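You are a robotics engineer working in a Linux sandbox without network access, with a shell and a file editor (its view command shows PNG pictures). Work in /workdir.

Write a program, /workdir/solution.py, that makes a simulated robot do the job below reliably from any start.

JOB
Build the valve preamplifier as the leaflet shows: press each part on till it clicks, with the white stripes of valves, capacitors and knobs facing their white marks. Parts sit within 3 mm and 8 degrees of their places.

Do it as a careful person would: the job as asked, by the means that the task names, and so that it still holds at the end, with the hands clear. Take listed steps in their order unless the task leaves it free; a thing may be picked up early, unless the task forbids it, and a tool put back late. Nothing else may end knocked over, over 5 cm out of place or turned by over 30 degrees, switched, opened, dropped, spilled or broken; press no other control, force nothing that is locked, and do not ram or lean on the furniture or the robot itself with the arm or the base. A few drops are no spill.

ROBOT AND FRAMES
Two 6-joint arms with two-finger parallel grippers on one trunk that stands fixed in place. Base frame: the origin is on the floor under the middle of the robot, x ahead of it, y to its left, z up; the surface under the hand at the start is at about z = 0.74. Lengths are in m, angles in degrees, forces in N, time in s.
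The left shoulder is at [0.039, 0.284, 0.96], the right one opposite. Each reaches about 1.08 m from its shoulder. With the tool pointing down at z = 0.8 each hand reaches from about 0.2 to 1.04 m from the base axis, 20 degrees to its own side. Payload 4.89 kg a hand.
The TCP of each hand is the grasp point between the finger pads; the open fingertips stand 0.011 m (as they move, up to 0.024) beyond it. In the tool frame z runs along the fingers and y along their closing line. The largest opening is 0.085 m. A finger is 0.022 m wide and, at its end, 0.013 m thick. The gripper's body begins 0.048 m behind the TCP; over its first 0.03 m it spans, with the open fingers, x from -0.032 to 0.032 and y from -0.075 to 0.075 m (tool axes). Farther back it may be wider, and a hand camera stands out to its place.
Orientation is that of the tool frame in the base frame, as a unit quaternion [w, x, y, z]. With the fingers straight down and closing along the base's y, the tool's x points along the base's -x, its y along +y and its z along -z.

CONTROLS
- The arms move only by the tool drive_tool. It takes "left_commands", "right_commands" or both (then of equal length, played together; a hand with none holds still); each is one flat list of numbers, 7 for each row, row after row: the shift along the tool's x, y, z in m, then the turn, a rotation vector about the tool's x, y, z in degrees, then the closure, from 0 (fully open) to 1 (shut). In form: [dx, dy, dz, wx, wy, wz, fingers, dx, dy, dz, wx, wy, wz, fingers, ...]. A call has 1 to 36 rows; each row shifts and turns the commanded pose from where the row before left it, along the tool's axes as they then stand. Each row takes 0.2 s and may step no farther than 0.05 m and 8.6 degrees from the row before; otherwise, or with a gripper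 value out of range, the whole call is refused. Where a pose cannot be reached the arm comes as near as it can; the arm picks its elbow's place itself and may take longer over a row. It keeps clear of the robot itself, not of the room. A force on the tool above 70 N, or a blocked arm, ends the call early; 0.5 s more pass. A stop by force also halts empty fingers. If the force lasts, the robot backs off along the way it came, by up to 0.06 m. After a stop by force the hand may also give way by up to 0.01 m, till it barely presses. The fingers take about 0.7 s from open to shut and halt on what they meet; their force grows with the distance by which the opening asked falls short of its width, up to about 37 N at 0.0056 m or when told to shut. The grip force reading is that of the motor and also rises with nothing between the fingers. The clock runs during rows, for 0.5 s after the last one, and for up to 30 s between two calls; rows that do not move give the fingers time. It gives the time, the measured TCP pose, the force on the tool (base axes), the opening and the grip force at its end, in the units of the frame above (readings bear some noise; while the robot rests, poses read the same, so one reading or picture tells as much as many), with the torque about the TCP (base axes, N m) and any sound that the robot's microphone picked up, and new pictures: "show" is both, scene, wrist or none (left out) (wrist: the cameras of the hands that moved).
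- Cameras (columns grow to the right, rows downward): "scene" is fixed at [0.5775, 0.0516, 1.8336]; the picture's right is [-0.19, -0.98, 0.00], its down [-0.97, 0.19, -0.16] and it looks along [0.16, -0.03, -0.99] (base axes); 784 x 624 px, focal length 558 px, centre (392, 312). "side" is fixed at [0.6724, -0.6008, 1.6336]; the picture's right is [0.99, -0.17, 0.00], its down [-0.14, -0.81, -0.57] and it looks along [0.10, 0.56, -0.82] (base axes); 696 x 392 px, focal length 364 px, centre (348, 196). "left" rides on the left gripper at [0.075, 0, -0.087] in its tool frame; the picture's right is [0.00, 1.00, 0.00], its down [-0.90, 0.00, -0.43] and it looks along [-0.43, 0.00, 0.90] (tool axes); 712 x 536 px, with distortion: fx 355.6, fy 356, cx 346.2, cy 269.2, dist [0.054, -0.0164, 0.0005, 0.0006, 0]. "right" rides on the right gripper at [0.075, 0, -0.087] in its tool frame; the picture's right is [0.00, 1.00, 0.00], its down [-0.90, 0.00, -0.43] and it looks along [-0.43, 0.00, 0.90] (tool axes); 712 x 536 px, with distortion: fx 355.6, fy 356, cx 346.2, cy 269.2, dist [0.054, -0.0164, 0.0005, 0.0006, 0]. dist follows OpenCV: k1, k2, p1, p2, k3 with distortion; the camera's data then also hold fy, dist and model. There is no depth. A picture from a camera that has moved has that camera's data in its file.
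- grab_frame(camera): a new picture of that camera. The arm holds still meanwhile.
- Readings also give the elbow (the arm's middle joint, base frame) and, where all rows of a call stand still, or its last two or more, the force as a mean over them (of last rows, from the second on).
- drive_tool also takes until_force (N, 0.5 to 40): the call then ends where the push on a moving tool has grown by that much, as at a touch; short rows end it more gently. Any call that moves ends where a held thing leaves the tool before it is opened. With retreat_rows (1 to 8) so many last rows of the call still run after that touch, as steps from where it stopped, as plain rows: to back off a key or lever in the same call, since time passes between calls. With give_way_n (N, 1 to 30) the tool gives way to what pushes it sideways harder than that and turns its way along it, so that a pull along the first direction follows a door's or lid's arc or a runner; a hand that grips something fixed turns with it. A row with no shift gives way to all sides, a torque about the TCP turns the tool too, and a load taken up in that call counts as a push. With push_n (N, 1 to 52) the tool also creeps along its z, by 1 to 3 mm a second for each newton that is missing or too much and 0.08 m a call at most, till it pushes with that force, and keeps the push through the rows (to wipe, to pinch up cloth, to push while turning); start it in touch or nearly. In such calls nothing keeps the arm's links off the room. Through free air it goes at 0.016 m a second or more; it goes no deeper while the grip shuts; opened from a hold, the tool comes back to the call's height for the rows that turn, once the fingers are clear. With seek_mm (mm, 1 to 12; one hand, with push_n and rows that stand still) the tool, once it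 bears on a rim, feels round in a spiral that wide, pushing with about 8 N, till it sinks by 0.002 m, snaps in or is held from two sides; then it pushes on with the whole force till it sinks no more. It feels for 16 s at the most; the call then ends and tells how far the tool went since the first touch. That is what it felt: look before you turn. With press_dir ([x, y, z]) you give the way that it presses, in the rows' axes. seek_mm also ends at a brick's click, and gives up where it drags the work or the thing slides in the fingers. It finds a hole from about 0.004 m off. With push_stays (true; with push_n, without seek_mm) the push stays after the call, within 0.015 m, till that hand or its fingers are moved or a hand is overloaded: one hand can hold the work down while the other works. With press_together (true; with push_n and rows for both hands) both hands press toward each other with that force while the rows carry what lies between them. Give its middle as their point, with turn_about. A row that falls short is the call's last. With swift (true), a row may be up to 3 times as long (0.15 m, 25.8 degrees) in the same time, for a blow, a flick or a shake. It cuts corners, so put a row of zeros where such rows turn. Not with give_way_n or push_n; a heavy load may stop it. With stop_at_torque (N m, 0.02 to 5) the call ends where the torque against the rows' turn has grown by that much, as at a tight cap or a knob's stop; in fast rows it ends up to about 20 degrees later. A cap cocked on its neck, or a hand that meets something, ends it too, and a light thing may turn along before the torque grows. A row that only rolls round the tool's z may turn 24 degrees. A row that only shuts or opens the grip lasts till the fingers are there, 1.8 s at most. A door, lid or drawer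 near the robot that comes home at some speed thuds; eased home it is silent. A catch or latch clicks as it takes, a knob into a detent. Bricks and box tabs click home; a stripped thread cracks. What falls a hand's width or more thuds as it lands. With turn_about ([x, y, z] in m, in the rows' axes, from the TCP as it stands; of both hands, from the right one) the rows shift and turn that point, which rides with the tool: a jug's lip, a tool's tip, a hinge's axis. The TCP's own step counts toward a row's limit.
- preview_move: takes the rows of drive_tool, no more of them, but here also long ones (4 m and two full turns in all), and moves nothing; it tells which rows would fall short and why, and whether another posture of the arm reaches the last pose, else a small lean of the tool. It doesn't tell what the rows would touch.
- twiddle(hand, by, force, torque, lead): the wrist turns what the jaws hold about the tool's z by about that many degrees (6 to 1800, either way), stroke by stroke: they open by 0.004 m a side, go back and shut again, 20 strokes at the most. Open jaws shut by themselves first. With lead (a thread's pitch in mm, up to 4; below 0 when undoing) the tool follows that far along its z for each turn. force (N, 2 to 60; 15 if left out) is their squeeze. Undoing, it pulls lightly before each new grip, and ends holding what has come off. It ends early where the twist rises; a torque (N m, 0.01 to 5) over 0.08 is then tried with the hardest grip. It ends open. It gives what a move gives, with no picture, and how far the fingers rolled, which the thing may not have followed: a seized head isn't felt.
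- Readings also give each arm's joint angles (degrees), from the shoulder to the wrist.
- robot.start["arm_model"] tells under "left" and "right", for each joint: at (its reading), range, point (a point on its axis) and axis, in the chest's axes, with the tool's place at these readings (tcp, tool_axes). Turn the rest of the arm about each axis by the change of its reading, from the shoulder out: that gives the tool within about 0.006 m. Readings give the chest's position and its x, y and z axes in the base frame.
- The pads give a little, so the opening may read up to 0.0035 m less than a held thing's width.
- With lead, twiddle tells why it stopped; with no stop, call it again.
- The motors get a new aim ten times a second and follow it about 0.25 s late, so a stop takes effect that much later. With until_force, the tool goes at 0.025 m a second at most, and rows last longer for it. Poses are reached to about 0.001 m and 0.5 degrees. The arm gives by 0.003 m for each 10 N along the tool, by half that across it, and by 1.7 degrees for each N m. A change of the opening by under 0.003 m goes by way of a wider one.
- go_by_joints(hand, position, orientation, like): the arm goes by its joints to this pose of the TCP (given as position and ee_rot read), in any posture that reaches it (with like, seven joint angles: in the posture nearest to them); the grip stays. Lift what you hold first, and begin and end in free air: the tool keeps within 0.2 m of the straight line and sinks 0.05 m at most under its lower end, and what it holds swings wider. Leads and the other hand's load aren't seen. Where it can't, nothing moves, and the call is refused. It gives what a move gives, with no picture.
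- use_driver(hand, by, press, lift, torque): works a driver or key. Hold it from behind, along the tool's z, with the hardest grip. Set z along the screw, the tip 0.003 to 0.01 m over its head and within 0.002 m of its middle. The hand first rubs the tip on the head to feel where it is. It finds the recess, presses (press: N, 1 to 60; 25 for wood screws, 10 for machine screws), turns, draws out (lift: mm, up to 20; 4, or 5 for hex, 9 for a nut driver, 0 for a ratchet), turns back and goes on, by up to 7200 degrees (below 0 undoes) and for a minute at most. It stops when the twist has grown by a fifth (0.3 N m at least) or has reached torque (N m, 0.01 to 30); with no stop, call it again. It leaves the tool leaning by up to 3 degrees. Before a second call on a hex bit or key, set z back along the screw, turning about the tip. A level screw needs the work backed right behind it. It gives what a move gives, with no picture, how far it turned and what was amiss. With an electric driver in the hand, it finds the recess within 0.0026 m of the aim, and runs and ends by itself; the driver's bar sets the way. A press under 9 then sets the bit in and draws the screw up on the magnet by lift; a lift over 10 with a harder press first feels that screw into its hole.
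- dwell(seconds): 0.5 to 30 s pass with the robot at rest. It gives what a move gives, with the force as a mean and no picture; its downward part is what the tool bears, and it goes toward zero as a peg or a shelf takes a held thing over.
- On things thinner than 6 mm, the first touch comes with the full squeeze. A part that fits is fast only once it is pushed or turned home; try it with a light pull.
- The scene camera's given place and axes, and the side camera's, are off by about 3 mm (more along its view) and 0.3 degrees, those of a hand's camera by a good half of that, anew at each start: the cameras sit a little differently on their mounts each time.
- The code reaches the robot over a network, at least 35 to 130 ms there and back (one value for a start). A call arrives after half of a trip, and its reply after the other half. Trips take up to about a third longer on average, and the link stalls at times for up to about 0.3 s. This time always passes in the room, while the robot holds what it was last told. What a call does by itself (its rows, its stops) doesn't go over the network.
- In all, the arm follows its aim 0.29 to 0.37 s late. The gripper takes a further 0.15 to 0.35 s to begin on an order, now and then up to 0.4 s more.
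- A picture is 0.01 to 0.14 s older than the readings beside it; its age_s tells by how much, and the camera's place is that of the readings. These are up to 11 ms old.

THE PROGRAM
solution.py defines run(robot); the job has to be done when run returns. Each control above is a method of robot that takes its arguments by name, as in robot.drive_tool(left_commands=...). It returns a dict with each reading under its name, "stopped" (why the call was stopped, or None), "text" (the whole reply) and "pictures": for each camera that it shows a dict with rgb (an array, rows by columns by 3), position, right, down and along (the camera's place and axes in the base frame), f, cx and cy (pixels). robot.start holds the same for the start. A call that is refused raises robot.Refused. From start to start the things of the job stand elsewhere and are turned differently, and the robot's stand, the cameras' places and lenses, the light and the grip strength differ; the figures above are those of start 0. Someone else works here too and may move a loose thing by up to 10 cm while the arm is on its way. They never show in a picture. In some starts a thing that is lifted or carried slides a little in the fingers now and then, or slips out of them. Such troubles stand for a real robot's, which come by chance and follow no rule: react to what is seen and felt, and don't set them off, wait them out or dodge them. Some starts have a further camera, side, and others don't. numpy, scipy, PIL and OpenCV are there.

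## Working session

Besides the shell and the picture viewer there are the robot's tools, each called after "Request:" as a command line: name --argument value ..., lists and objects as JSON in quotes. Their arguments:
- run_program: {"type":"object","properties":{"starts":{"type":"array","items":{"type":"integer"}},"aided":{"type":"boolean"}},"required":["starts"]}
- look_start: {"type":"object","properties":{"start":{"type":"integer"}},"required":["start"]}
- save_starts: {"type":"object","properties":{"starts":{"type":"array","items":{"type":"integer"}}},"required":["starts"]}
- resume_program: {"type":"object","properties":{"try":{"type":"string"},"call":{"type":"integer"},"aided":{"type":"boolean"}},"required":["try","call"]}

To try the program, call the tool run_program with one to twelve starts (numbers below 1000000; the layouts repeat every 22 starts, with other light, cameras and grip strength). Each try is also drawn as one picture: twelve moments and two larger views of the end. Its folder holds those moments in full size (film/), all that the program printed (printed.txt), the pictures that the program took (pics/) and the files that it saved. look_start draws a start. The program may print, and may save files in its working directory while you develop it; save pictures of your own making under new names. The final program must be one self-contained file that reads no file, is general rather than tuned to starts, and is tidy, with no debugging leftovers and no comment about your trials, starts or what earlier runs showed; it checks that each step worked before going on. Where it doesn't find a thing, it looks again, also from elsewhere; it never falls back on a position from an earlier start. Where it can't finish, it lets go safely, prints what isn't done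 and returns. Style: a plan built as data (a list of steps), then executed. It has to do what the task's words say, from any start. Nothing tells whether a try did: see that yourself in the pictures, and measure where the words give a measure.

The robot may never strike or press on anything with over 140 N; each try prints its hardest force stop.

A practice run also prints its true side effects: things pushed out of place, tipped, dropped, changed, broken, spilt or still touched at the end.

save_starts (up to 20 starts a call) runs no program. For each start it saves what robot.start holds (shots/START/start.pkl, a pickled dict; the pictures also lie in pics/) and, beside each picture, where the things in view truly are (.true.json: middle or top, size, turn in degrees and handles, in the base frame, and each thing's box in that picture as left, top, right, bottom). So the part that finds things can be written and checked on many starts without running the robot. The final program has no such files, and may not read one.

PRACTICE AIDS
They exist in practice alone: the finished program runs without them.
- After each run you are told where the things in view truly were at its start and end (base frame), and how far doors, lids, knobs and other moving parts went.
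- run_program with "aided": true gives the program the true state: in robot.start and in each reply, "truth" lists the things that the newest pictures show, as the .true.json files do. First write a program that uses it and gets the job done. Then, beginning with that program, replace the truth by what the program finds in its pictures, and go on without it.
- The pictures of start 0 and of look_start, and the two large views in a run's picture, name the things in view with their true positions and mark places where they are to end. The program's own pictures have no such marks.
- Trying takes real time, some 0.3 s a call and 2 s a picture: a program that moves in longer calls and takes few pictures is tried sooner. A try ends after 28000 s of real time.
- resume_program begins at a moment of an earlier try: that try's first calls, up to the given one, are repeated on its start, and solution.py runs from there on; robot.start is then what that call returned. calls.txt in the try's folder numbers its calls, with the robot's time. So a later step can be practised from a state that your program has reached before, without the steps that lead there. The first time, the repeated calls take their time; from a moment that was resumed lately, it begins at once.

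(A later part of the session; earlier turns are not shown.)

```bash
cd /workdir; cat src/s1_head.py src/s2_geometry.py
```

```text
"""Builds the valve preamplifier as its leaflet shows.

PLAN lists the leaflet's steps. For each one the robot finds a loose part, looks at it
closely, plans a grip that suits both the part's place and its seat (by way of a resting
place where no single grip does), carries it over, presses it home and checks the result.

Poses are 4 x 4 matrices; lengths are in m, angles in degrees, forces in N. A part's frame
lies in the middle of its body's underside, with z up its axis and x toward its white
stripe. The chassis's frame lies on the table, with x to its right and y to its back.
"""
import itertools
from dataclasses import dataclass, field, replace
from functools import lru_cache

import cv2
import numpy as np
from scipy.optimize import least_squares
from scipy.spatial.transform import Rotation


# ------------------------------------------------------------------ the kit and the plan

@dataclass(frozen=True)
class Kind:
    name: str
    colour: str
    half: tuple            # half the body's size along x and y
    height: float
    pins: float = 0.0      # how far the pins stand out below the body
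    entry: float = 0.0     # height over its seat at which it begins to engage
    grips: tuple = ()      # (height on the axis, depth behind the fingertips, cost)
    is_round: bool = True
    is_marked: bool = True
    second_colour: str = 'grey'
    play: float = 7.0      # by how much it may be turned and still find its holes


VALVE = Kind('valve', 'dark', (0.015, 0.015), 0.070, 0.011, 0.011,
             ((0.017, 0.009, 0.0), (0.042, 0.015, 0.3), (0.030, 0.004, 1.5)))
SHIELD = Kind('shield', 'copper', (0.0218, 0.0218), 0.068, 0.0, 0.0135,
              ((0.054, 0.014, 0.0), (0.061, 0.008, 0.5), (0.034, 0.010, 1.5)),
              is_marked=False, second_colour='shade')
INPUT = Kind('green transformer', 'green', (0.0187, 0.0227), 0.058, 0.011, 0.011,
             ((0.037, 0.015, 0.0), (0.048, 0.010, 0.5), (0.029, 0.008, 1.0)), is_round=False, is_marked=False)
OUTPUT = replace(INPUT, name='yellow transformer', colour='yellow')
CAPACITOR = Kind('capacitor', 'blue', (0.0132, 0.0132), 0.042, 0.011, 0.011,
                 ((0.026, 0.015, 0.0), (0.030, 0.008, 0.7), (0.024, 0.003, 1.5), (0.021, 0.0, 2.0)), play=12.0)
BLACK_KNOB = Kind('black knob', 'dark', (0.017, 0.017), 0.020, 0.0, 0.012,
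                  ((0.014, 0.009, 0.0), (0.0165, 0.008, 0.3), (0.013, 0.002, 1.5)))
RED_KNOB = replace(BLACK_KNOB, name='red knob', colour='red', half=(0.013, 0.013))
KNOBS = (RED_KNOB, BLACK_KNOB)
KINDS = (CAPACITOR, INPUT, OUTPUT, RED_KNOB, SHIELD, BLACK_KNOB, VALVE)

CHASSIS = Kind('chassis', 'steel', (0.150, 0.090), 0.055, is_round=False)
BOARD = Kind('board', 'teak', (0.138, 0.068), 0.016, is_round=False)
LEAFLET = Kind('leaflet', 'paper', (0.210, 0.149), 0.004, is_round=False)
LEAFLET_LEAN = 60.0

DECK, SOCKET_TOP = CHASSIS.height, 0.0685
BACK_ROW, MIDDLE_ROW, FRONT_ROW = 0.0521, -0.0039, -0.0557
FRONT, BACK = -90.0, 90.0
BOARD_HOLES = ((-0.1052, 0.036, 0.009), (-0.0348, 0.036, 0.009), (0.0451, 0.036, 0.0145),
               (-0.1052, -0.036, 0.011), (-0.0348, -0.036, 0.011), (0.0355, -0.036, 0.011),
               (0.1085, -0.036, 0.0145))


@dataclass(frozen=True)
class Step:
    name: str
    kind: Kind
    seat: tuple            # where the part's frame ends, in the chassis's frame
    faces: float           # where its stripe then points
    after: str = ''        # a step that this one would make impossible


PLAN = [
    Step('valve V2', VALVE, (0.0, BACK_ROW, SOCKET_TOP), FRONT),
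    Step('valve V1', VALVE, (-0.058, BACK_ROW, SOCKET_TOP), FRONT),
    Step('valve V3', VALVE, (0.058, BACK_ROW, SOCKET_TOP), FRONT),
    Step('shield V2', SHIELD, (0.0, BACK_ROW, DECK), FRONT, after='valve V2'),
    Step('shield V1', SHIELD, (-0.058, BACK_ROW, DECK), FRONT, after='valve V1'),
    Step('shield V3', SHIELD, (0.058, BACK_ROW, DECK), FRONT, after='valve V3'),
    Step('transformer INPUT', INPUT, (-0.118, BACK_ROW, SOCKET_TOP), FRONT),
    Step('transformer OUTPUT', OUTPUT, (0.118, BACK_ROW, SOCKET_TOP), FRONT),
    Step('left capacitor', CAPACITOR, (-0.088, MIDDLE_ROW, SOCKET_TOP), FRONT),
    Step('right capacitor', CAPACITOR, (0.088, MIDDLE_ROW, SOCKET_TOP), FRONT),
    Step('knob BASS', RED_KNOB, (-0.040, FRONT_ROW, DECK + 0.002), BACK),
    Step('knob TREBLE', RED_KNOB, (0.040, FRONT_ROW, DECK + 0.002), BACK),
    Step('knob GAIN', BLACK_KNOB, (-0.112, FRONT_ROW, DECK + 0.002), BACK),
    Step('knob LEVEL', BLACK_KNOB, (0.112, FRONT_ROW, DECK + 0.002), BACK),
]

TABLE, TABLE_HALF = 0.74, (0.32, 0.72)     # its height, and half of the size that matters
CLOSE = 0.30               # a look from nearer than this is good enough to grip by
X, Y, Z = np.eye(3)


class Setback(Exception):
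    """Something did not go as planned; the robot takes stock and tries again."""


class Impasse(Exception):
    """Trying again would not help."""


# ------------------------------------------------------------------ poses and solids

def turn(axis, degrees):
    """Rotation matrices about one axis, for one angle or for many."""
    angles = np.radians(np.asarray(degrees, float))
    flat = Rotation.from_rotvec(angles.reshape(-1, 1) * axis).as_matrix()
    return flat.reshape(angles.shape + (3, 3))


def pose_at(position, rotation=np.eye(3)):
    position, rotation = np.asarray(position, float), np.asarray(rotation, float)
    pose = np.zeros(np.broadcast_shapes(position.shape[:-1], rotation.shape[:-2]) + (4, 4))
    pose[..., :3, :3], pose[..., :3, 3], pose[..., 3, 3] = rotation, position, 1.0
    return pose


def shifted(pose, offset):
    return pose_at(pose[..., :3, 3] + offset, pose[..., :3, :3])


def spun(pose, degrees):
    return pose @ pose_at(np.zeros(3), turn(Z, degrees))


def twisted(pose, twist, pivot):
    """The pose turned about a pivot by twist[3:] (radians) and shifted by twist[:3]."""
    rotation = Rotation.from_rotvec(twist[3:]).as_matrix()
    return pose_at(pivot + twist[:3] - rotation @ pivot, rotation) @ pose


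def apply(pose, points):
    return np.asarray(points) @ pose[:3, :3].T + pose[:3, 3]


def local(pose, points):
    return (np.asarray(points) - pose[:3, 3]) @ pose[:3, :3]


def inverse(pose):
    return np.linalg.inv(pose)


def length(vectors):
    return np.sqrt(np.sum(np.square(vectors), axis=-1))


def cross(a, b):
    return a[..., [1, 2, 0]] * b[..., [2, 0, 1]] - a[..., [2, 0, 1]] * b[..., [1, 2, 0]]


def unit(vectors):
    return vectors / (length(vectors)[..., None] + 1e-12)


def radial(degrees):
    angles = np.radians(np.asarray(degrees, float))
    return np.stack([np.cos(angles), np.sin(angles), np.zeros_like(angles)], axis=-1)


def bearing(vectors):
    return np.degrees(np.arctan2(vectors[..., 1], vectors[..., 0]))


def wrapped(degrees):
    return (degrees + 180.0) % 360.0 - 180.0


def angle_between(a, b):
    return np.degrees(np.arccos(np.clip(np.sum(unit(a) * unit(b), axis=-1), -1.0, 1.0)))


def difference(a, b):
    """Distance and angle between two poses."""
    angle = Rotation.from_matrix(a[:3, :3].T @ b[:3, :3]).magnitude()
    return length(a[:3, 3] - b[:3, 3]), np.degrees(angle)


def flipped(kind, pose):
    """The pose of the same body with its ends swapped."""
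    return pose @ pose_at(kind.height * Z, turn(X, 180.0))


def ramp(value, low, high):
    return np.clip((value - low) / (high - low), 0.0, 1.0)


class Solid:
    """A box, or a cylinder along its z, from z = low to z = high in the given frame."""

    def __init__(self, frame, half, low, high, is_round=False):
        self.pose = frame @ pose_at([0.0, 0.0, (low + high) / 2])
        self.half = np.array([*half, (high - low) / 2])
        self.is_round = is_round
        self.centre = self.pose[:3, 3]
        self.extent = np.abs(self.pose[:3, :3]) @ self.half

    def distance(self, points):
        inner = np.abs(local(self.pose, points))
        over = inner - self.half
        if self.is_round:
            over = np.stack([length(inner[..., :2]) - self.half[0], over[..., 2]], axis=-1)
        return length(np.maximum(over, 0.0)) + np.minimum(over.max(axis=-1), 0.0)

    def hides(self, eye, points):
        """Which points lie behind this solid, seen from the eye."""
        start = local(self.pose, eye)
        way = local(self.pose, points) - start + 1e-12
        near, far = (-self.half - start) / way, (self.half - start) / way
        enter, leave = np.minimum(near, far), np.maximum(near, far)
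        if self.is_round:
            a, b = np.sum(way[..., :2] ** 2, axis=-1), way[..., :2] @ start[:2]
            root = np.sqrt(np.maximum(b * b - a * (start[:2] @ start[:2] - self.half[0] ** 2), 0.0))
            enter[..., :2], leave[..., :2] = ((-b - root) / a)[..., None], ((-b + root) / a)[..., None]
        enter, leave = enter.max(axis=-1), leave.min(axis=-1)
        return (enter < leave) & (leave > 0.0) & (enter < 1.0 - 0.002 / length(way))

    def corners(self):
        return apply(self.pose, np.array(list(itertools.product((-1, 1), repeat=3))) * self.half)

    def skin(self, spacing):
        """Points spread over the surface."""
        ticks = [np.linspace(-1, 1, int(np.ceil(2 * half / spacing)) + 1) for half in self.half]
        grid = np.array(list(itertools.product(*ticks)))
        grid = grid[np.abs(grid).max(axis=1) == 1]
        if self.is_round:
            grid[:, :2] = unit(grid[:, :2]) * np.abs(grid[:, :2]).max(axis=1, keepdims=True)
        return apply(self.pose, grid * self.half)


@dataclass(eq=False)
class Thing:
    kind: Kind
    pose: np.ndarray
    seen_from: float = np.inf      # distance of the nearest look at it
    spread: np.ndarray = field(default_factory=lambda: 0.005 ** 2 * np.eye(2))     # covariance of its x and y
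    certainty: float = 0.0         # by how much, in all, close looks have favoured its stance over any other
    knows_top: bool = False        # which end is its top
    knows_face: bool = False       # which way its stripe points
    blank_sides: list = field(default_factory=list)   # directions from which no stripe showed
    looks: list = field(default_factory=list)         # places from which it was inspected
    snags: list = field(default_factory=list)         # tool poses at which the hand failed to get hold of it
    setbacks: int = 0
    nudges: int = 0

    @property
    def centre(self):
        return apply(self.pose, [0.0, 0.0, self.kind.height / 2])

    @property
    def is_upright(self):
        return self.pose[2, 2] > 0.98

    @property
    def is_lying(self):
        return abs(self.pose[2, 2]) < 0.5

    @property
    def knows_stance(self):
        return self.certainty > 0.15

    @property
    def is_known(self):
        return self.seen_from < CLOSE and self.knows_stance and self.knows_top and self.knows_face

    def is_under(self, point):
        return np.all(np.abs(local(self.pose, point)[:2]) < self.kind.half)

    def forget(self):
        """Doubts all but its rough place."""
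        self.seen_from, self.spread, self.certainty = np.inf, 0.005 ** 2 * np.eye(2), 0.0
        self.knows_top, self.knows_face, self.blank_sides, self.looks = False, False, [], self.looks[-1:]

    def solids(self):
        kind = self.kind
        solids = [Solid(self.pose, kind.half, 0.0, kind.height, kind.is_round)]
        if kind.pins:
            solids.append(Solid(self.pose, [0.005 if kind is CAPACITOR else 0.009] * 2, -kind.pins, 0.0, True))
        if kind is CHASSIS:
            halves = {VALVE: (0.0195, 0.0195), INPUT: (0.023, 0.017), OUTPUT: (0.023, 0.017),
                      CAPACITOR: (0.0135, 0.0135), RED_KNOB: (0.004, 0.004), BLACK_KNOB: (0.004, 0.004)}
            solids += [Solid(self.pose @ pose_at([*step.seat[:2], 0.0]), halves[step.kind], DECK,
                             SOCKET_TOP, step.kind.is_round) for step in PLAN if step.kind in halves]
        return solids


def solids_of(things):
    return [solid for thing in things for solid in thing.solids()]


def clearance(points, radii, solids, enough=0.03):
    """For each set of balls (sets x balls x 3), its least distance to the table and the solids."""
    axes, reach = np.ascontiguousarray(np.moveaxis(points, -1, 0)), radii + enough
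    gaps = np.minimum((axes[2] - radii).min(axis=1) - TABLE, enough)
    low, high = (axes - reach).min(axis=2).T, (axes + reach).max(axis=2).T
    for solid in solids:
        centre, extent = solid.centre, solid.extent
        sets = np.nonzero(np.all((centre + extent > low) & (centre - extent < high), axis=1))[0]
        if len(sets):
            rows, balls = np.nonzero(axes[2, sets] < centre[2] + extent[2] + reach)
            for axis in (0, 1):
                is_near = np.abs(axes[axis, sets[rows], balls] - centre[axis]) < extent[axis] + reach[balls]
                rows, balls = rows[is_near], balls[is_near]
            np.minimum.at(gaps, sets[rows], solid.distance(points[sets[rows], balls]) - radii[balls])
    return gaps


# ------------------------------------------------------------------ the arms and the grippers

SIDES = {'left': 1.0, 'right': -1.0}
UPPER_ARM, FOREARM, WRIST, FLANGE, SIDESTEP = 0.425, 0.392, 0.100, 0.242, 0.134
JOINT_LOW = np.array([-100.0, -60.0, 12.0, -40.0, 22.0, -170.0])
JOINT_HIGH = np.array([60.0, 100.0, 150.0, 255.0, 158.0, 170.0])
FULL_OPENING = 0.0853
CAMERA_SEAT, CAMERA_AXIS = np.array([0.075, 0.0, -0.087]), np.array([-0.4307, 0.0, 0.9025])
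DOWNWARD = np.diag([1.0, -1.0, -1.0])


def shoulder(hand):
    return np.array([0.06, 0.42 * SIDES[hand], 0.96])


def parking(hand):
    return pose_at([0.40, 0.50 * SIDES[hand], 1.03], turn(Z, 180.0) @ DOWNWARD)


def own_body(hand):
    """The trunk and the other arm, parked."""
    return [Solid(np.eye(4), (0.16, 0.22), 0.0, 1.1), Solid(pose_at([0.24, -0.50 * SIDES[hand], 0.0]), (0.27, 0.14), 0.99, 1.6)]


def forward_kinematics(hand, joints):
    """Tool poses for sets of six joint angles, and the corners of the arm from the elbow out."""
    side, joints = SIDES[hand], np.asarray(joints, float)
    swing, lift, bend, pitch, sway, roll = np.moveaxis(joints, -1, 0)
    ahead, across = radial(-side * swing), radial(90.0 - side * swing)

    def mix(degrees, first, second):
        angles = np.radians(degrees)[..., None]
        return np.cos(angles) * first + np.sin(angles) * second

    elbow = shoulder(hand) + UPPER_ARM * mix(lift, Z, ahead)
    forearm_end = elbow + FOREARM * mix(lift + bend, Z, ahead)
    link = mix(lift + bend - pitch + 90.0, Z, ahead)
    knee = forearm_end - side * SIDESTEP * across
    wrist = knee + WRIST * link
    along = mix(sway, -side * across, cross(across, link))
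    sideways = mix(-side * roll, -link, cross(link, along))
    rotation = np.stack([sideways, cross(along, sideways), along], axis=-1)
    return pose_at(wrist + FLANGE * along, rotation), np.stack([elbow, forearm_end, knee, wrist], axis=-2)


def inverse_kinematics(hand, poses):
    """Joint angles with the elbow up and the wrist unflipped; out of reach, the elbow's is zero."""
    side, along = SIDES[hand], poses[..., :3, 2]
    wrist = poses[..., :3, 3] - FLANGE * along - shoulder(hand)
    heading = bearing(wrist) + np.degrees(np.arcsin(np.clip(side * SIDESTEP / length(wrist[..., :2]), -1, 1)))
    ahead, across = radial(heading), radial(heading + 90.0)
    link = unit(cross(along, across))
    end = wrist - WRIST * link
    out, up = np.sum(end * ahead, axis=-1), end[..., 2]
    cosine = (out ** 2 + up ** 2 - UPPER_ARM ** 2 - FOREARM ** 2) / (2 * UPPER_ARM * FOREARM)
    bend = np.arccos(np.clip(cosine, -1.0, 1.0))
    lift = np.arctan2(out, up) - np.arctan2(FOREARM * np.sin(bend), UPPER_ARM + FOREARM * np.cos(bend))
    pitch = lift + bend - np.arctan2(-link[..., 2], np.sum(link * ahead, axis=-1))
    sway = np.radians(angle_between(along, -side * across))
    sideways = poses[..., :3, 0]
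    roll = -side * np.arctan2(np.sum(sideways * cross(link, along), axis=-1), -np.sum(sideways * link, axis=-1))
    return np.degrees(np.stack([-side * np.radians(heading), lift, bend, pitch, sway, roll], axis=-1))


def within_limits(joints):
    return np.all((joints >= JOINT_LOW) & (joints <= JOINT_HIGH), axis=-1)


def fingertip(width):
    """How far the fingertips stand beyond the tool's centre at this opening."""
    return np.sqrt(0.057 ** 2 - (width / 2 - 0.0065) ** 2) - 0.033


def finger_solids(tool, width, tip):
    """Pad, back, knuckle, horn and inner link of both fingers."""
    solids = []
    for side in (-1.0, 1.0):
        for half_x, inner, outer, low, high in ((0.011, 0.0, 0.007, -0.0375, 0.0),
                                                (0.0075, 0.007, 0.0145, -0.038, -0.006),
                                                (0.0165, 0.001, 0.015, -0.051, -0.035),
                                                (0.014, 0.015, 0.033, -0.060, -0.043)):
            frame = tool @ pose_at([0.0, side * (width + inner + outer) / 2, tip])
            solids.append(Solid(frame, (half_x, (outer - inner) / 2), low, high))
        root, end = np.array([0.0, side * 0.014, -0.080]), np.array([0.0, side * (width / 2 + 0.007), tip - 0.047])
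        along = unit(end - root)
        frame = tool @ pose_at(root, np.stack([X, cross(along, X), along], axis=1))
        solids.append(Solid(frame, (0.0195, 0.0065), 0.0, length(end - root)))
    return solids


def gripper_solids(tool, width):
    """What of the gripper stands in its own camera's sight."""
    horns = [Solid(tool @ pose_at([0.0, side * (0.052 + 0.15 * width), 0.0]), (0.016, 0.014), -0.09, -0.03) for side in (-1, 1)]
    return [*finger_solids(tool, width, fingertip(width) + 0.001), *horns, Solid(tool, (0.034, 0.040), -0.075, -0.058)]


@lru_cache(maxsize=None)
def hand_balls(width, tip):
    """Balls that outline the gripper and its camera, in the tool's frame: centres and radii."""
    fingers = finger_solids(np.eye(4), width, tip)
    skin = np.vstack([solid.skin(0.008 if index % 5 < 2 else 0.015) for index, solid in enumerate(fingers)])
    skin = skin[np.min([solid.distance(skin) for solid in fingers], axis=0) > -0.001]
    balls = [(*point, 0.0) for point in skin]
    for side in (-1.0, 1.0):
        balls += [(x, side * (0.070 - 0.0015 * n), -0.041 - 0.012 * n, 0.008)
                  for x in (-0.005, 0.005) for n in range(5)]
        balls += [(x, side * y, -0.060, 0.012) for x in (-0.010, 0.010) for y in (0.006, 0.018)]
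        balls += [(x, side * 0.022, -0.080, 0.022) for x in (-0.012, 0.012)]
        balls += [(-0.043, side * 0.004, z, 0.017) for z in (-0.096, -0.112)]
    balls += [(0.0, 0.0, z, 0.041) for z in np.arange(-0.115, -0.29, -0.025)]
    balls += [(0.082, 0.0, -0.101, 0.023), (0.055, 0.0, -0.117, 0.012)]
    balls = np.array(balls)
    return balls[:, :3], balls[:, 3]


def arm_balls(hand, joints):
    """Balls along the forearm and the wrist, in the base frame: centres and radii."""
    corners = forward_kinematics(hand, joints)[1]
    shares = [(0, share) for share in np.linspace(0.0, 1.0, 7)] + [(1, -0.3), (1, 0.5), (1, 1.0), (2, -0.3), (2, 1.1)]
    centres = [corners[..., n, :] * (1 - share) + corners[..., n + 1, :] * share for n, share in shares]
    return np.stack(centres, axis=-2), np.full(len(shares), 0.055)


def robot_balls(hand, tools, joints, width, tip=None):
    """Balls round the whole arm for each of the tool poses."""
    centres, radii = hand_balls(round(width, 3), round(fingertip(width) if tip is None else tip, 4))
    arm_centres, arm_radii = arm_balls(hand, joints)
    centres = centres @ np.swapaxes(tools[:, :3, :3], 1, 2) + tools[:, None, :3, 3]
    return np.concatenate([centres, arm_centres], axis=1), np.concatenate([radii, arm_radii])
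```

```bash
cd /workdir; cat src/s3_vision.py
```

```text
# ------------------------------------------------------------------ pictures

def is_neutral_dark(red, blue, light):
    return (ramp(-light, 0.28, 0.55) * ramp(-red, -0.30, -0.15) * ramp(blue, -0.45, -0.25)
            * ramp(-blue, -0.55, -0.42) * ramp(red + 0.9 * blue, -0.35, -0.2))


# How like a colour a pixel is, from its log ratios red/green and blue/green and its log
# brightness, each taken against the table's wood.
COLOURS = {
    'blue': lambda red, blue, light: ramp(blue, 0.40, 0.54),
    'navy': lambda red, blue, light: np.maximum(ramp(blue, 0.40, 0.54), ramp(-light - red, 0.85, 1.15)),
    'green': lambda red, blue, light: ramp(-red - 0.9 * blue, 0.12, 0.26) * ramp(-red, 0.15, 0.3),
    'red': lambda red, blue, light: ramp(red + blue, 0.22, 0.4) * ramp(red, 0.1, 0.25),
    'yellow': lambda red, blue, light: (ramp(-blue - 1.5 * red, 0.1, 0.28) * ramp(-blue, 0.1, 0.25)
                                        * ramp(red, -0.2, -0.1) * ramp(light, -1.5, -1.1)),
    'copper': lambda red, blue, light: ramp(red + 0.12 * blue, 0.17, 0.27) * ramp(-red - blue, -0.25, -0.1),
    'dark': is_neutral_dark,
    'shade': lambda red, blue, light: ramp(-light, 0.35, 0.6),
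    'grey': lambda red, blue, light: ramp(blue, 0.15, 0.28) * ramp(-blue, -0.60, -0.48),
    'steel': lambda red, blue, light: ramp(blue, 0.22, 0.29) * ramp(-blue, -0.55, -0.45) * ramp(light, -0.7, -0.45),
    'paper': lambda red, blue, light: ramp(blue, 0.09, 0.14) * ramp(-blue, -0.30, -0.26) * ramp(light, 0.0, 0.1),
    'teak': lambda red, blue, light: ramp(red + 0.6 * blue, 0.035, 0.075) * ramp(-red, -0.35, -0.25),
    'foreign': lambda red, blue, light: ramp(np.hypot(red, blue), 0.2, 0.3),
    'wood': lambda red, blue, light: ramp(-np.hypot(red, blue), -0.22, -0.12) * ramp(light, -0.65, -0.45),
}


def wood_colour(rgb):
    """The table's colour in a picture (logs of r, g, b) and the share of the picture that shows it."""
    logs = np.log(rgb[::3, ::3].reshape(-1, 3) + 4.0)
    red, blue = logs[:, 0] - logs[:, 1], logs[:, 2] - logs[:, 1]
    wood = (red > 0.12) & (red < 0.42) & (blue > -0.62) & (blue < -0.26) & (logs[:, 1] > np.log(90.0))
    return (np.median(logs[wood], axis=0) if wood.any() else np.log([190.0, 142.0, 96.0])), wood.mean()


class View:
    """One picture and its camera. 'mount' corrects the camera's given pose, in its own axes."""

    def __init__(self, picture, mount=np.zeros(6), wood=None):
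        self.rgb = np.asarray(picture['rgb'], np.float32)
        self.size = np.array(self.rgb.shape[1::-1])
        axes = np.stack([picture['right'], picture['down'], picture['along']], axis=1)
        self.given_pose = pose_at(picture['position'], axes)
        self.focal = np.array([picture['f'], picture.get('fy', picture['f'])])
        self.middle = np.array([picture['cx'], picture['cy']]) - 0.5
        self.distortion = np.array(picture.get('dist', np.zeros(5)), float)
        self.wood = wood_colour(self.rgb)[0] if wood is None else wood
        self.screens = []                                   # solids of the robot that block the sight
        self.usable = np.ones(self.rgb.shape[:2], np.float32)
        self.maps = {}
        self.remount(mount)

    def remount(self, mount):
        self.pose = self.given_pose @ pose_at(mount[:3], Rotation.from_rotvec(mount[3:]).as_matrix())
        self.eye = self.pose[:3, 3]

    def project(self, points):
        inner = local(self.pose, points)
        depth = np.maximum(inner[..., 2], 1e-3)
        x, y = np.clip(inner[..., 0] / depth, -1.6, 1.6), np.clip(inner[..., 1] / depth, -1.6, 1.6)
        k1, k2, p1, p2, k3 = self.distortion
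        square = x * x + y * y
        gain = 1 + square * (k1 + square * (k2 + square * k3))
        return self.middle + self.focal * np.stack([x * gain + 2 * p1 * x * y + p2 * (square + 2 * x * x),
                                                    y * gain + 2 * p2 * x * y + p1 * (square + 2 * y * y)], axis=-1)

    def on_level(self, pixels, height):
        """Where the rays through these pixels meet a level plane."""
        flat = (np.reshape(pixels, (-1, 1, 2)) - self.middle) / self.focal
        flat = cv2.undistortPoints(flat, np.eye(3), self.distortion).reshape(-1, 2)
        rays = np.c_[flat, np.ones(len(flat))] @ self.pose[:3, :3].T
        points = self.eye + rays * ((height - self.eye[2]) / np.minimum(rays[:, 2], -1e-3))[:, None]
        return points.reshape(np.shape(pixels)[:-1] + (3,))

    def scale(self, point):
        """Pixels to the metre at a point."""
        return self.focal[0] / max(local(self.pose, point)[2], 0.03)

    def spread(self, point):
        """How loosely the view fixes a place on a level: the covariance of its x and y."""
        way = unit(point - self.eye)
        ahead = unit(way[:2])
        return (0.004 * length(point - self.eye)) ** 2 * (np.eye(2) + (1.0 / (way[2] ** 6 + 1e-3) - 1.0) * np.outer(ahead, ahead))

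    def likeness(self, colour):
        if colour not in self.maps:
            logs = np.log(cv2.GaussianBlur(self.rgb, (0, 0), 0.6) + 4.0) - self.wood.astype(np.float32)
            red, green, blue = np.moveaxis(logs, -1, 0)
            self.maps[colour] = COLOURS[colour](red - green, blue - green, green).astype(np.float32)
        return self.maps[colour]

    def slopes(self):
        """The picture's gradients along columns and rows, as shares of its local brightness."""
        if 'slopes' not in self.maps:
            smooth = cv2.GaussianBlur(self.rgb, (0, 0), 0.8)
            level = 8.0 * (cv2.GaussianBlur(self.rgb.mean(axis=2), (0, 0), 2.0)[..., None] + 30.0)
            self.maps['slopes'] = [cv2.Sobel(smooth, cv2.CV_32F, *order) / level for order in ((1, 0), (0, 1))]
        return self.maps['slopes']

    def edge_strength(self, pixels, normals):
        along_x, along_y = (sample(slope, pixels) for slope in self.slopes())
        return length(along_x * normals[..., :1] + along_y * normals[..., 1:])

    def sees(self, points, solids=()):
        pixels = self.project(points)
        seen = np.all((pixels > 3) & (pixels < self.size - 4), axis=-1) & (sample(self.usable, pixels) > 0.5)
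        middle = points.reshape(-1, 3).mean(axis=0)
        spread, way = length(points - middle).max(), unit(middle - self.eye)
        for solid in (*self.screens, *solids):
            if length(cross(solid.centre - self.eye, way)) < spread + length(solid.half):
                seen &= ~solid.hides(self.eye, points)
        return seen

    def blot(self, mask, solids, margin=0.002):
        """Clears the mask where these solids show, and gives it back."""
        for solid in solids:
            hull = cv2.convexHull(self.project(solid.skin(0.02)).round().astype(np.int32))
            cv2.fillConvexPoly(mask, hull, 0)
            cv2.polylines(mask, [hull], True, 0, 2 * int(np.ceil(margin * self.scale(solid.centre))))
        return mask


def sample(image, pixels):
    """The image's values at pixel positions, in an array of any shape."""
    flat = np.asarray(pixels, np.float32).reshape(-1, 2)
    grid = np.zeros((len(flat) // 128 + 1, 128, 2), np.float32)
    grid.reshape(-1, 2)[:len(flat)] = flat
    values = cv2.remap(image, grid, None, cv2.INTER_LINEAR, borderMode=cv2.BORDER_REPLICATE)
    return values.reshape((-1,) + image.shape[2:])[:len(flat)].reshape(np.shape(pixels)[:-1] + image.shape[2:])


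def square_grid(reach, step):
    ticks = np.arange(-int(reach / step), int(reach / step) + 1) * step
    return np.stack(np.meshgrid(ticks, ticks), axis=-1)


# ------------------------------------------------------------------ the outlines of things

RING = radial(np.arange(0.0, 360.0, 7.5))
VALVE_BASE, VALVE_GLASS = 0.021, 0.014
VALVE_RINGS = ((0.015, VALVE_BASE), (0.012, 0.029), (0.012, 0.055))     # the base's top and the two mica discs


def edge_rows(points, tangents, is_outer):
    """Rows of: a point on an edge, the edge's direction, whether the edge is on the silhouette."""
    rows = np.empty((len(points), 7))
    rows[:, :3], rows[:, 3:6], rows[:, 6] = points, tangents, is_outer
    return rows


def rim_edges(eye, radius, height, is_end_seen, centre=np.zeros(3)):
    facing = RING @ (eye - centre) > radius
    return edge_rows(centre + RING * radius + height * Z, cross(Z, RING), facing != is_end_seen)[facing | is_end_seen]


def flank_edges(eye, radius, low, high):
    spread = np.degrees(np.arccos(min(radius / length(eye[:2] + 1e-9), 1.0)))
    heights = np.arange(low + 0.002, high - 0.001 if spread > 20.0 else low, 0.002)
    sides = radial(bearing(eye) + np.array([-spread, spread]))
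    return edge_rows((radius * sides[:, None] + heights[:, None] * Z).reshape(-1, 3), Z, True)


def box_edges(eye, half, height, rounding, spacing):
    half, middle, rows = np.array([*half, height / 2]), height / 2 * Z, []
    for along, first, second in ((0, 1, 2), (1, 2, 0), (2, 0, 1)):
        tangent = np.eye(3)[along]
        offsets = np.linspace(-1, 1, int(2 * half[along] / spacing) + 1)[:, None] * (half[along] - 0.003) * tangent
        for signs in itertools.product((-1, 1), repeat=2):
            normals = np.eye(3)[[first, second]] * np.array(signs)[:, None]
            seen, diagonal = normals @ (eye - middle) > half[[first, second]], normals.sum(axis=0)
            if seen.any():
                corner = middle + diagonal * (half - rounding)
                outward = unit(diagonal if seen.all() else cross(tangent, eye - corner))
                rows.append(edge_rows(corner + np.sign(outward @ diagonal) * outward * rounding + offsets,
                                      tangent, not seen.all()))
    return np.vstack(rows)


def valve_edges(eye):
    dome = (VALVE.height - VALVE_GLASS) * Z
    way, distance = unit(eye - dome), length(eye - dome)
    first = unit(cross(way, Z + 1e-3 * X))
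    outward = RING[:, :1] * first + RING[:, 1:2] * cross(way, first)
    sine = VALVE_GLASS / distance
    points = dome + VALVE_GLASS * (sine * way + np.sqrt(1 - sine ** 2) * outward)
    crown = edge_rows(points, cross(way, outward), True)[points[:, 2] > dome[2]]
    collars = np.vstack([rim_edges(eye, radius, height, False) for radius, height in VALVE_RINGS])
    collars[:, 6] = False
    body = np.vstack([rim_edges(eye, VALVE.half[0], 0.0, eye[2] < 0.0), collars,
                      flank_edges(eye, VALVE.half[0], 0.0, VALVE_BASE),
                      flank_edges(eye, VALVE_GLASS, VALVE_BASE, dome[2])[::2]])
    behind = (length(cross(dome + 0.003 * Z - eye, unit(body[:, :3] - eye))) < VALVE_GLASS - 0.003) & (eye[2] > dome[2])
    return np.vstack([crown, body[~behind]])


def edges_of(kind, eye):
    """The edges that a thing shows to an eye, in its own frame."""
    if kind is VALVE:
        return valve_edges(eye)
    if kind is BOARD:
        holes = [edge_rows([x, y, kind.height] + radius * RING[::2], cross(Z, RING[::2]), False) for x, y, radius in BOARD_HOLES]
        return np.vstack([box_edges(eye, kind.half, kind.height, 0.0, 0.008), *holes])
    if not kind.is_round:
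        return box_edges(eye, kind.half, kind.height, 0.0015, 0.003 if kind.pins else 0.01)
    radius = kind.half[0]
    return np.vstack([rim_edges(eye, radius, 0.0, eye[2] < 0.0), flank_edges(eye, radius, 0.0, kind.height),
                      rim_edges(eye, radius, kind.height, eye[2] > kind.height)])


class Outline:
    """The edges of a thing at a pose that a view shows."""

    def __init__(self, view, kind, pose, solids=()):
        rows = edges_of(kind, local(pose, view.eye))
        points = apply(pose, rows[:, :3])
        seen = view.sees(points, solids)
        self.share = seen.mean()
        rows, self.points = rows[seen], points[seen]
        self.pixels = view.project(self.points)
        tangent = unit(view.project(self.points + 1e-4 * rows[:, 3:6] @ pose[:3, :3].T) - self.pixels)
        self.normals = tangent[:, ::-1] * [1.0, -1.0]
        middle = apply(pose, [0.0, 0.0, kind.height / 2])
        self.normals *= np.where(np.sum(self.normals * (self.pixels - view.project(middle)), axis=1) < 0, -1, 1)[:, None]
        self.outer = rows[:, 6] > 0.5
        self.span = 2 * min(*kind.half, 0.02) * view.scale(middle)


def match(view, kind, outline, shifts=np.zeros((1, 2))):
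    """How well an outline, shifted in the picture, lies on edges and round the thing's colour (0 to 1)."""
    if outline.outer.sum() < 8:
        return np.zeros(len(shifts))
    pixels = outline.pixels + shifts[:, None]
    edge = ramp(view.edge_strength(pixels, outline.normals), 0.008, 0.05).mean(axis=1)
    offsets = np.array([-max(0.1 * outline.span, 1.2), -0.3 * outline.span, max(0.1 * outline.span, 2.0)])
    rings = pixels[:, outline.outer] + outline.normals[outline.outer] * offsets[:, None, None, None]
    own, second = sample(view.likeness(kind.colour), rings), sample(view.likeness(kind.second_colour), rings[:2])
    inside = np.maximum(own[:2], 0.75 * second).mean(axis=(0, 2)) * ramp(own[:2].mean(axis=(0, 2)), -0.02, 0.08)
    return 0.45 * edge + 0.55 * np.maximum(inside - 0.7 * own[2].mean(axis=1), 0.0)


def strangeness(offsets, spread):
    """How many standard deviations long level offsets are."""
    return np.sqrt(np.sum((offsets[..., :2] @ np.linalg.inv(spread)) * offsets[..., :2], axis=-1))


def search(view, kind, pose, reach, solids=(), spread=None):
    """The best level shift of a pose within a reach, with its match. With a spread, likely shifts are favoured."""
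    outline = Outline(view, kind, pose, solids)
    if outline.share < 0.3:
        return 0.0, pose
    middle = apply(pose, [0.0, 0.0, kind.height / 2])
    span = reach * view.scale(middle)
    shifts = square_grid(span, max(span / (7.0 if spread is None else 14.0), 1.0)).reshape(-1, 2)
    offsets = view.on_level(view.project(middle) + shifts, middle[2]) - middle
    shifts, offsets = (rows[length(offsets) < 1.5 * reach] for rows in (shifts, offsets))
    scores = match(view, kind, outline, shifts)
    if spread is not None:
        scores -= np.minimum(0.006 * strangeness(offsets, spread) ** 2, 0.1)
    return scores.max(), shifted(pose, offsets[scores.argmax()])


LEVEL_FREEDOM = np.diag([0.005, 0.005, 0.0, 0.0, 0.0, 0.1])
FULL_FREEDOM = np.diag([0.005, 0.005, 0.004, 0.15, 0.15, 0.15])


def snap_to_edges(view, kind, pose, freedom, solids=(), ranges=(4.0, 3.0, 2.0, 1.5, 1.5)):
    """Moves a pose till its outline lies on the picture's edges.

    The columns of 'freedom' are the twists that it may make, each of a likely size.
    """
    start, pivot, amounts = pose, apply(pose, [0.0, 0.0, kind.height / 2]), np.zeros(freedom.shape[1])
    for reach in ranges:
        outline = Outline(view, kind, pose, solids)
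        if len(outline.points) < 12:
            break
        offsets, normals = np.arange(-reach - 0.5, reach + 0.6, 0.25), outline.normals[:, None]
        strength = view.edge_strength(outline.pixels[:, None] + offsets[:, None] * normals, normals)
        is_peak = (strength[:, 1:-1] >= strength[:, :-2]) & (strength[:, 1:-1] > strength[:, 2:])
        merit = is_peak * np.sqrt(strength[:, 1:-1]) * np.exp(-0.5 * (offsets[1:-1] / reach) ** 2)
        peak = merit.argmax(axis=1) + 1
        around = np.take_along_axis(strength, np.clip(peak[:, None] + np.arange(-4, 5), 0, len(offsets) - 1), axis=1)
        bulk = np.maximum(around - 0.8 * around[:, 4:5], 1e-9)
        misses = offsets[peak] + 0.25 * (bulk @ np.arange(-4, 5)) / bulk.sum(axis=1)
        trust = is_peak.any(axis=1) * ramp(around[:, 4], 0.008, 0.05) * np.where(outline.outer, 1.0, 0.5)
        motions = freedom[:3].T[:, None] + cross(freedom[3:].T[:, None], outline.points - pivot)
        jacobian = np.sum((view.project(outline.points + 0.01 * motions) - outline.pixels) * outline.normals, axis=-1).T * 100
        step = np.zeros_like(amounts)
        for _ in range(4):
            weights = trust / (1 + ((misses - jacobian @ step) / (0.3 * reach)) ** 2)
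            step = np.linalg.solve(jacobian.T @ (jacobian * weights[:, None]) + np.eye(len(step)),
                                   jacobian.T @ (weights * misses) - amounts)
        amounts += step
        pose = twisted(start, freedom @ amounts, pivot)
    return match(view, kind, Outline(view, kind, pose, solids))[0], pose


# ------------------------------------------------------------------ stripes and ends

def end_verdict(view, kind, pose, solids):
    """Whether the pose has the part's top at the right end: True, False, or None if no end shows well."""
    if kind in (VALVE, SHIELD):
        return True
    for height, normal, is_top in ((kind.height, Z, True), (0.0, -Z, False)):
        points = apply(pose, height * Z + np.pad(square_grid(0.007, 0.00175).reshape(-1, 2), ((0, 0), (0, 1))))
        seen, facing = view.sees(points, solids), unit(local(pose, view.eye) - height * Z) @ normal
        if seen.mean() < 0.6 or facing < max(0.3, 450.0 / view.scale(points[0])):
            continue
        if kind.pins:
            underside = sample(view.likeness('navy' if kind is CAPACITOR else 'dark'), view.project(points[seen])).mean()
            if abs(underside - 0.3) > 0.12:
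                return bool(underside < 0.3) == is_top
        elif stripe_angle(view, kind, pose if is_top else flipped(kind, pose), solids)[0] is not None:
            return is_top
        elif facing > 0.6 and view.sees(apply(pose, height * Z + kind.half[0] * RING), solids).all():
            return not is_top
    return None


def pointer_slant(view, kind, pose):
    """The angle between a knob's x and its pointer, which lies nearly along it."""
    along, across = np.linspace(0.42 * kind.half[0], kind.half[0] - 0.0025, 12), np.linspace(-0.003, 0.003, 31)
    points = along[:, None, None] * X + across[:, None] * Y + (kind.height + 0.0004) * Z
    values = sample(view.rgb, view.project(apply(pose, points)))[..., 1]
    weights = np.maximum(values - (0.4 * values.max(axis=1) + 0.6 * np.percentile(values, 25, axis=1))[:, None], 1e-6)
    slope = np.polyfit(along, weights @ across / weights.sum(axis=1), 1, w=weights.sum(axis=1))[0]
    return np.clip(np.degrees(slope), -12.0, 12.0)


def stripe_tracks(view, kind, pose):
    """Where a round part's white mark may show: radii, heights, its width, a picture in which it
    stands out, and the share of the track that may fail to show it."""
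    radius, logs = kind.half[0], np.log(view.rgb + 12.0)
    if kind is VALVE:
        return [(np.full(8, radius + 0.0003), np.linspace(0.003, VALVE_BASE - 0.003, 8), 0.0046, logs[..., 1], 0.34)]
    if kind is CAPACITOR:
        without_gloss = (1.0 - view.likeness('blue')) * (logs[..., 0] - view.wood[0] + 1.2).astype(np.float32)
        side = np.full(8, radius + 0.0007), np.linspace(0.004, kind.height - 0.004, 8), 0.0056, without_gloss, 0.34
        end = radius + np.linspace(-0.0004, 0.0028, 12), np.full(12, kind.height - 0.0007), 0.0056, logs.min(axis=2), 0.85
        return [side, end] if pose[2, 2] > 0.98 else [side]
    return [(np.linspace(0.4 * radius, radius - 0.0015, 8), np.full(8, kind.height + 0.0004), 0.0025, logs[..., 1], 0.34)]


def stripe_angle(view, kind, pose, solids):
    """By how much a round part's pose must spin to face its stripe, or None; and the directions seen to be blank."""
    eye, angles = local(pose, view.eye), np.arange(0.0, 360.0, 1.5)
    blank = np.zeros(len(angles), bool)
    for radii, heights, width, picture, misses in stripe_tracks(view, kind, pose):
        is_on_top = heights[0] == heights[-1]
        lateral = np.array([-0.5 * width - 0.0016, -0.25 * width, 0.0, 0.25 * width, 0.5 * width + 0.0016])
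        around = radial(angles[:, None, None] + np.degrees(lateral / radii[:, None]))
        points = around * radii[:, None, None] + heights[:, None, None] * Z
        facing = np.sum(unit(eye - points) * (Z if is_on_top else around), axis=-1)
        world = apply(pose, points)
        pixels = view.project(world)
        seen = np.all(view.sees(world, solids) & (facing > (0.4 if is_on_top else 0.12)), axis=2)
        seen &= length(pixels[:, :, 3] - pixels[:, :, 1]) > 1.0
        values = sample(picture, pixels)
        contrast = values[..., 1:4].mean(axis=2) - values[..., [0, 4]].max(axis=2)
        count = seen.sum(axis=1)
        ordered = np.sort(np.where(seen, contrast, np.inf), axis=1)
        score = np.where(count >= 3, ordered[np.arange(len(angles)), (misses * count).astype(int)], 0.0)
        peak, offsets = np.argmax(score), np.arange(-12, 13)
        if score[peak] > 0.3:
            weights = np.maximum(score[(peak + offsets) % len(angles)] - 0.3 * score[peak], 0.0)
            angle = angles[peak] + 1.5 * (weights @ offsets) / weights.sum()
            return angle + (0.0 if kind.pins else 0.7 * pointer_slant(view, kind, spun(pose, angle))), []
        if not is_on_top:
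            blank |= (count >= 4) & (np.median(facing[..., 2], axis=1) > 0.45)
    return None, list(radial(angles[blank]) @ pose[:3, :3].T)
```

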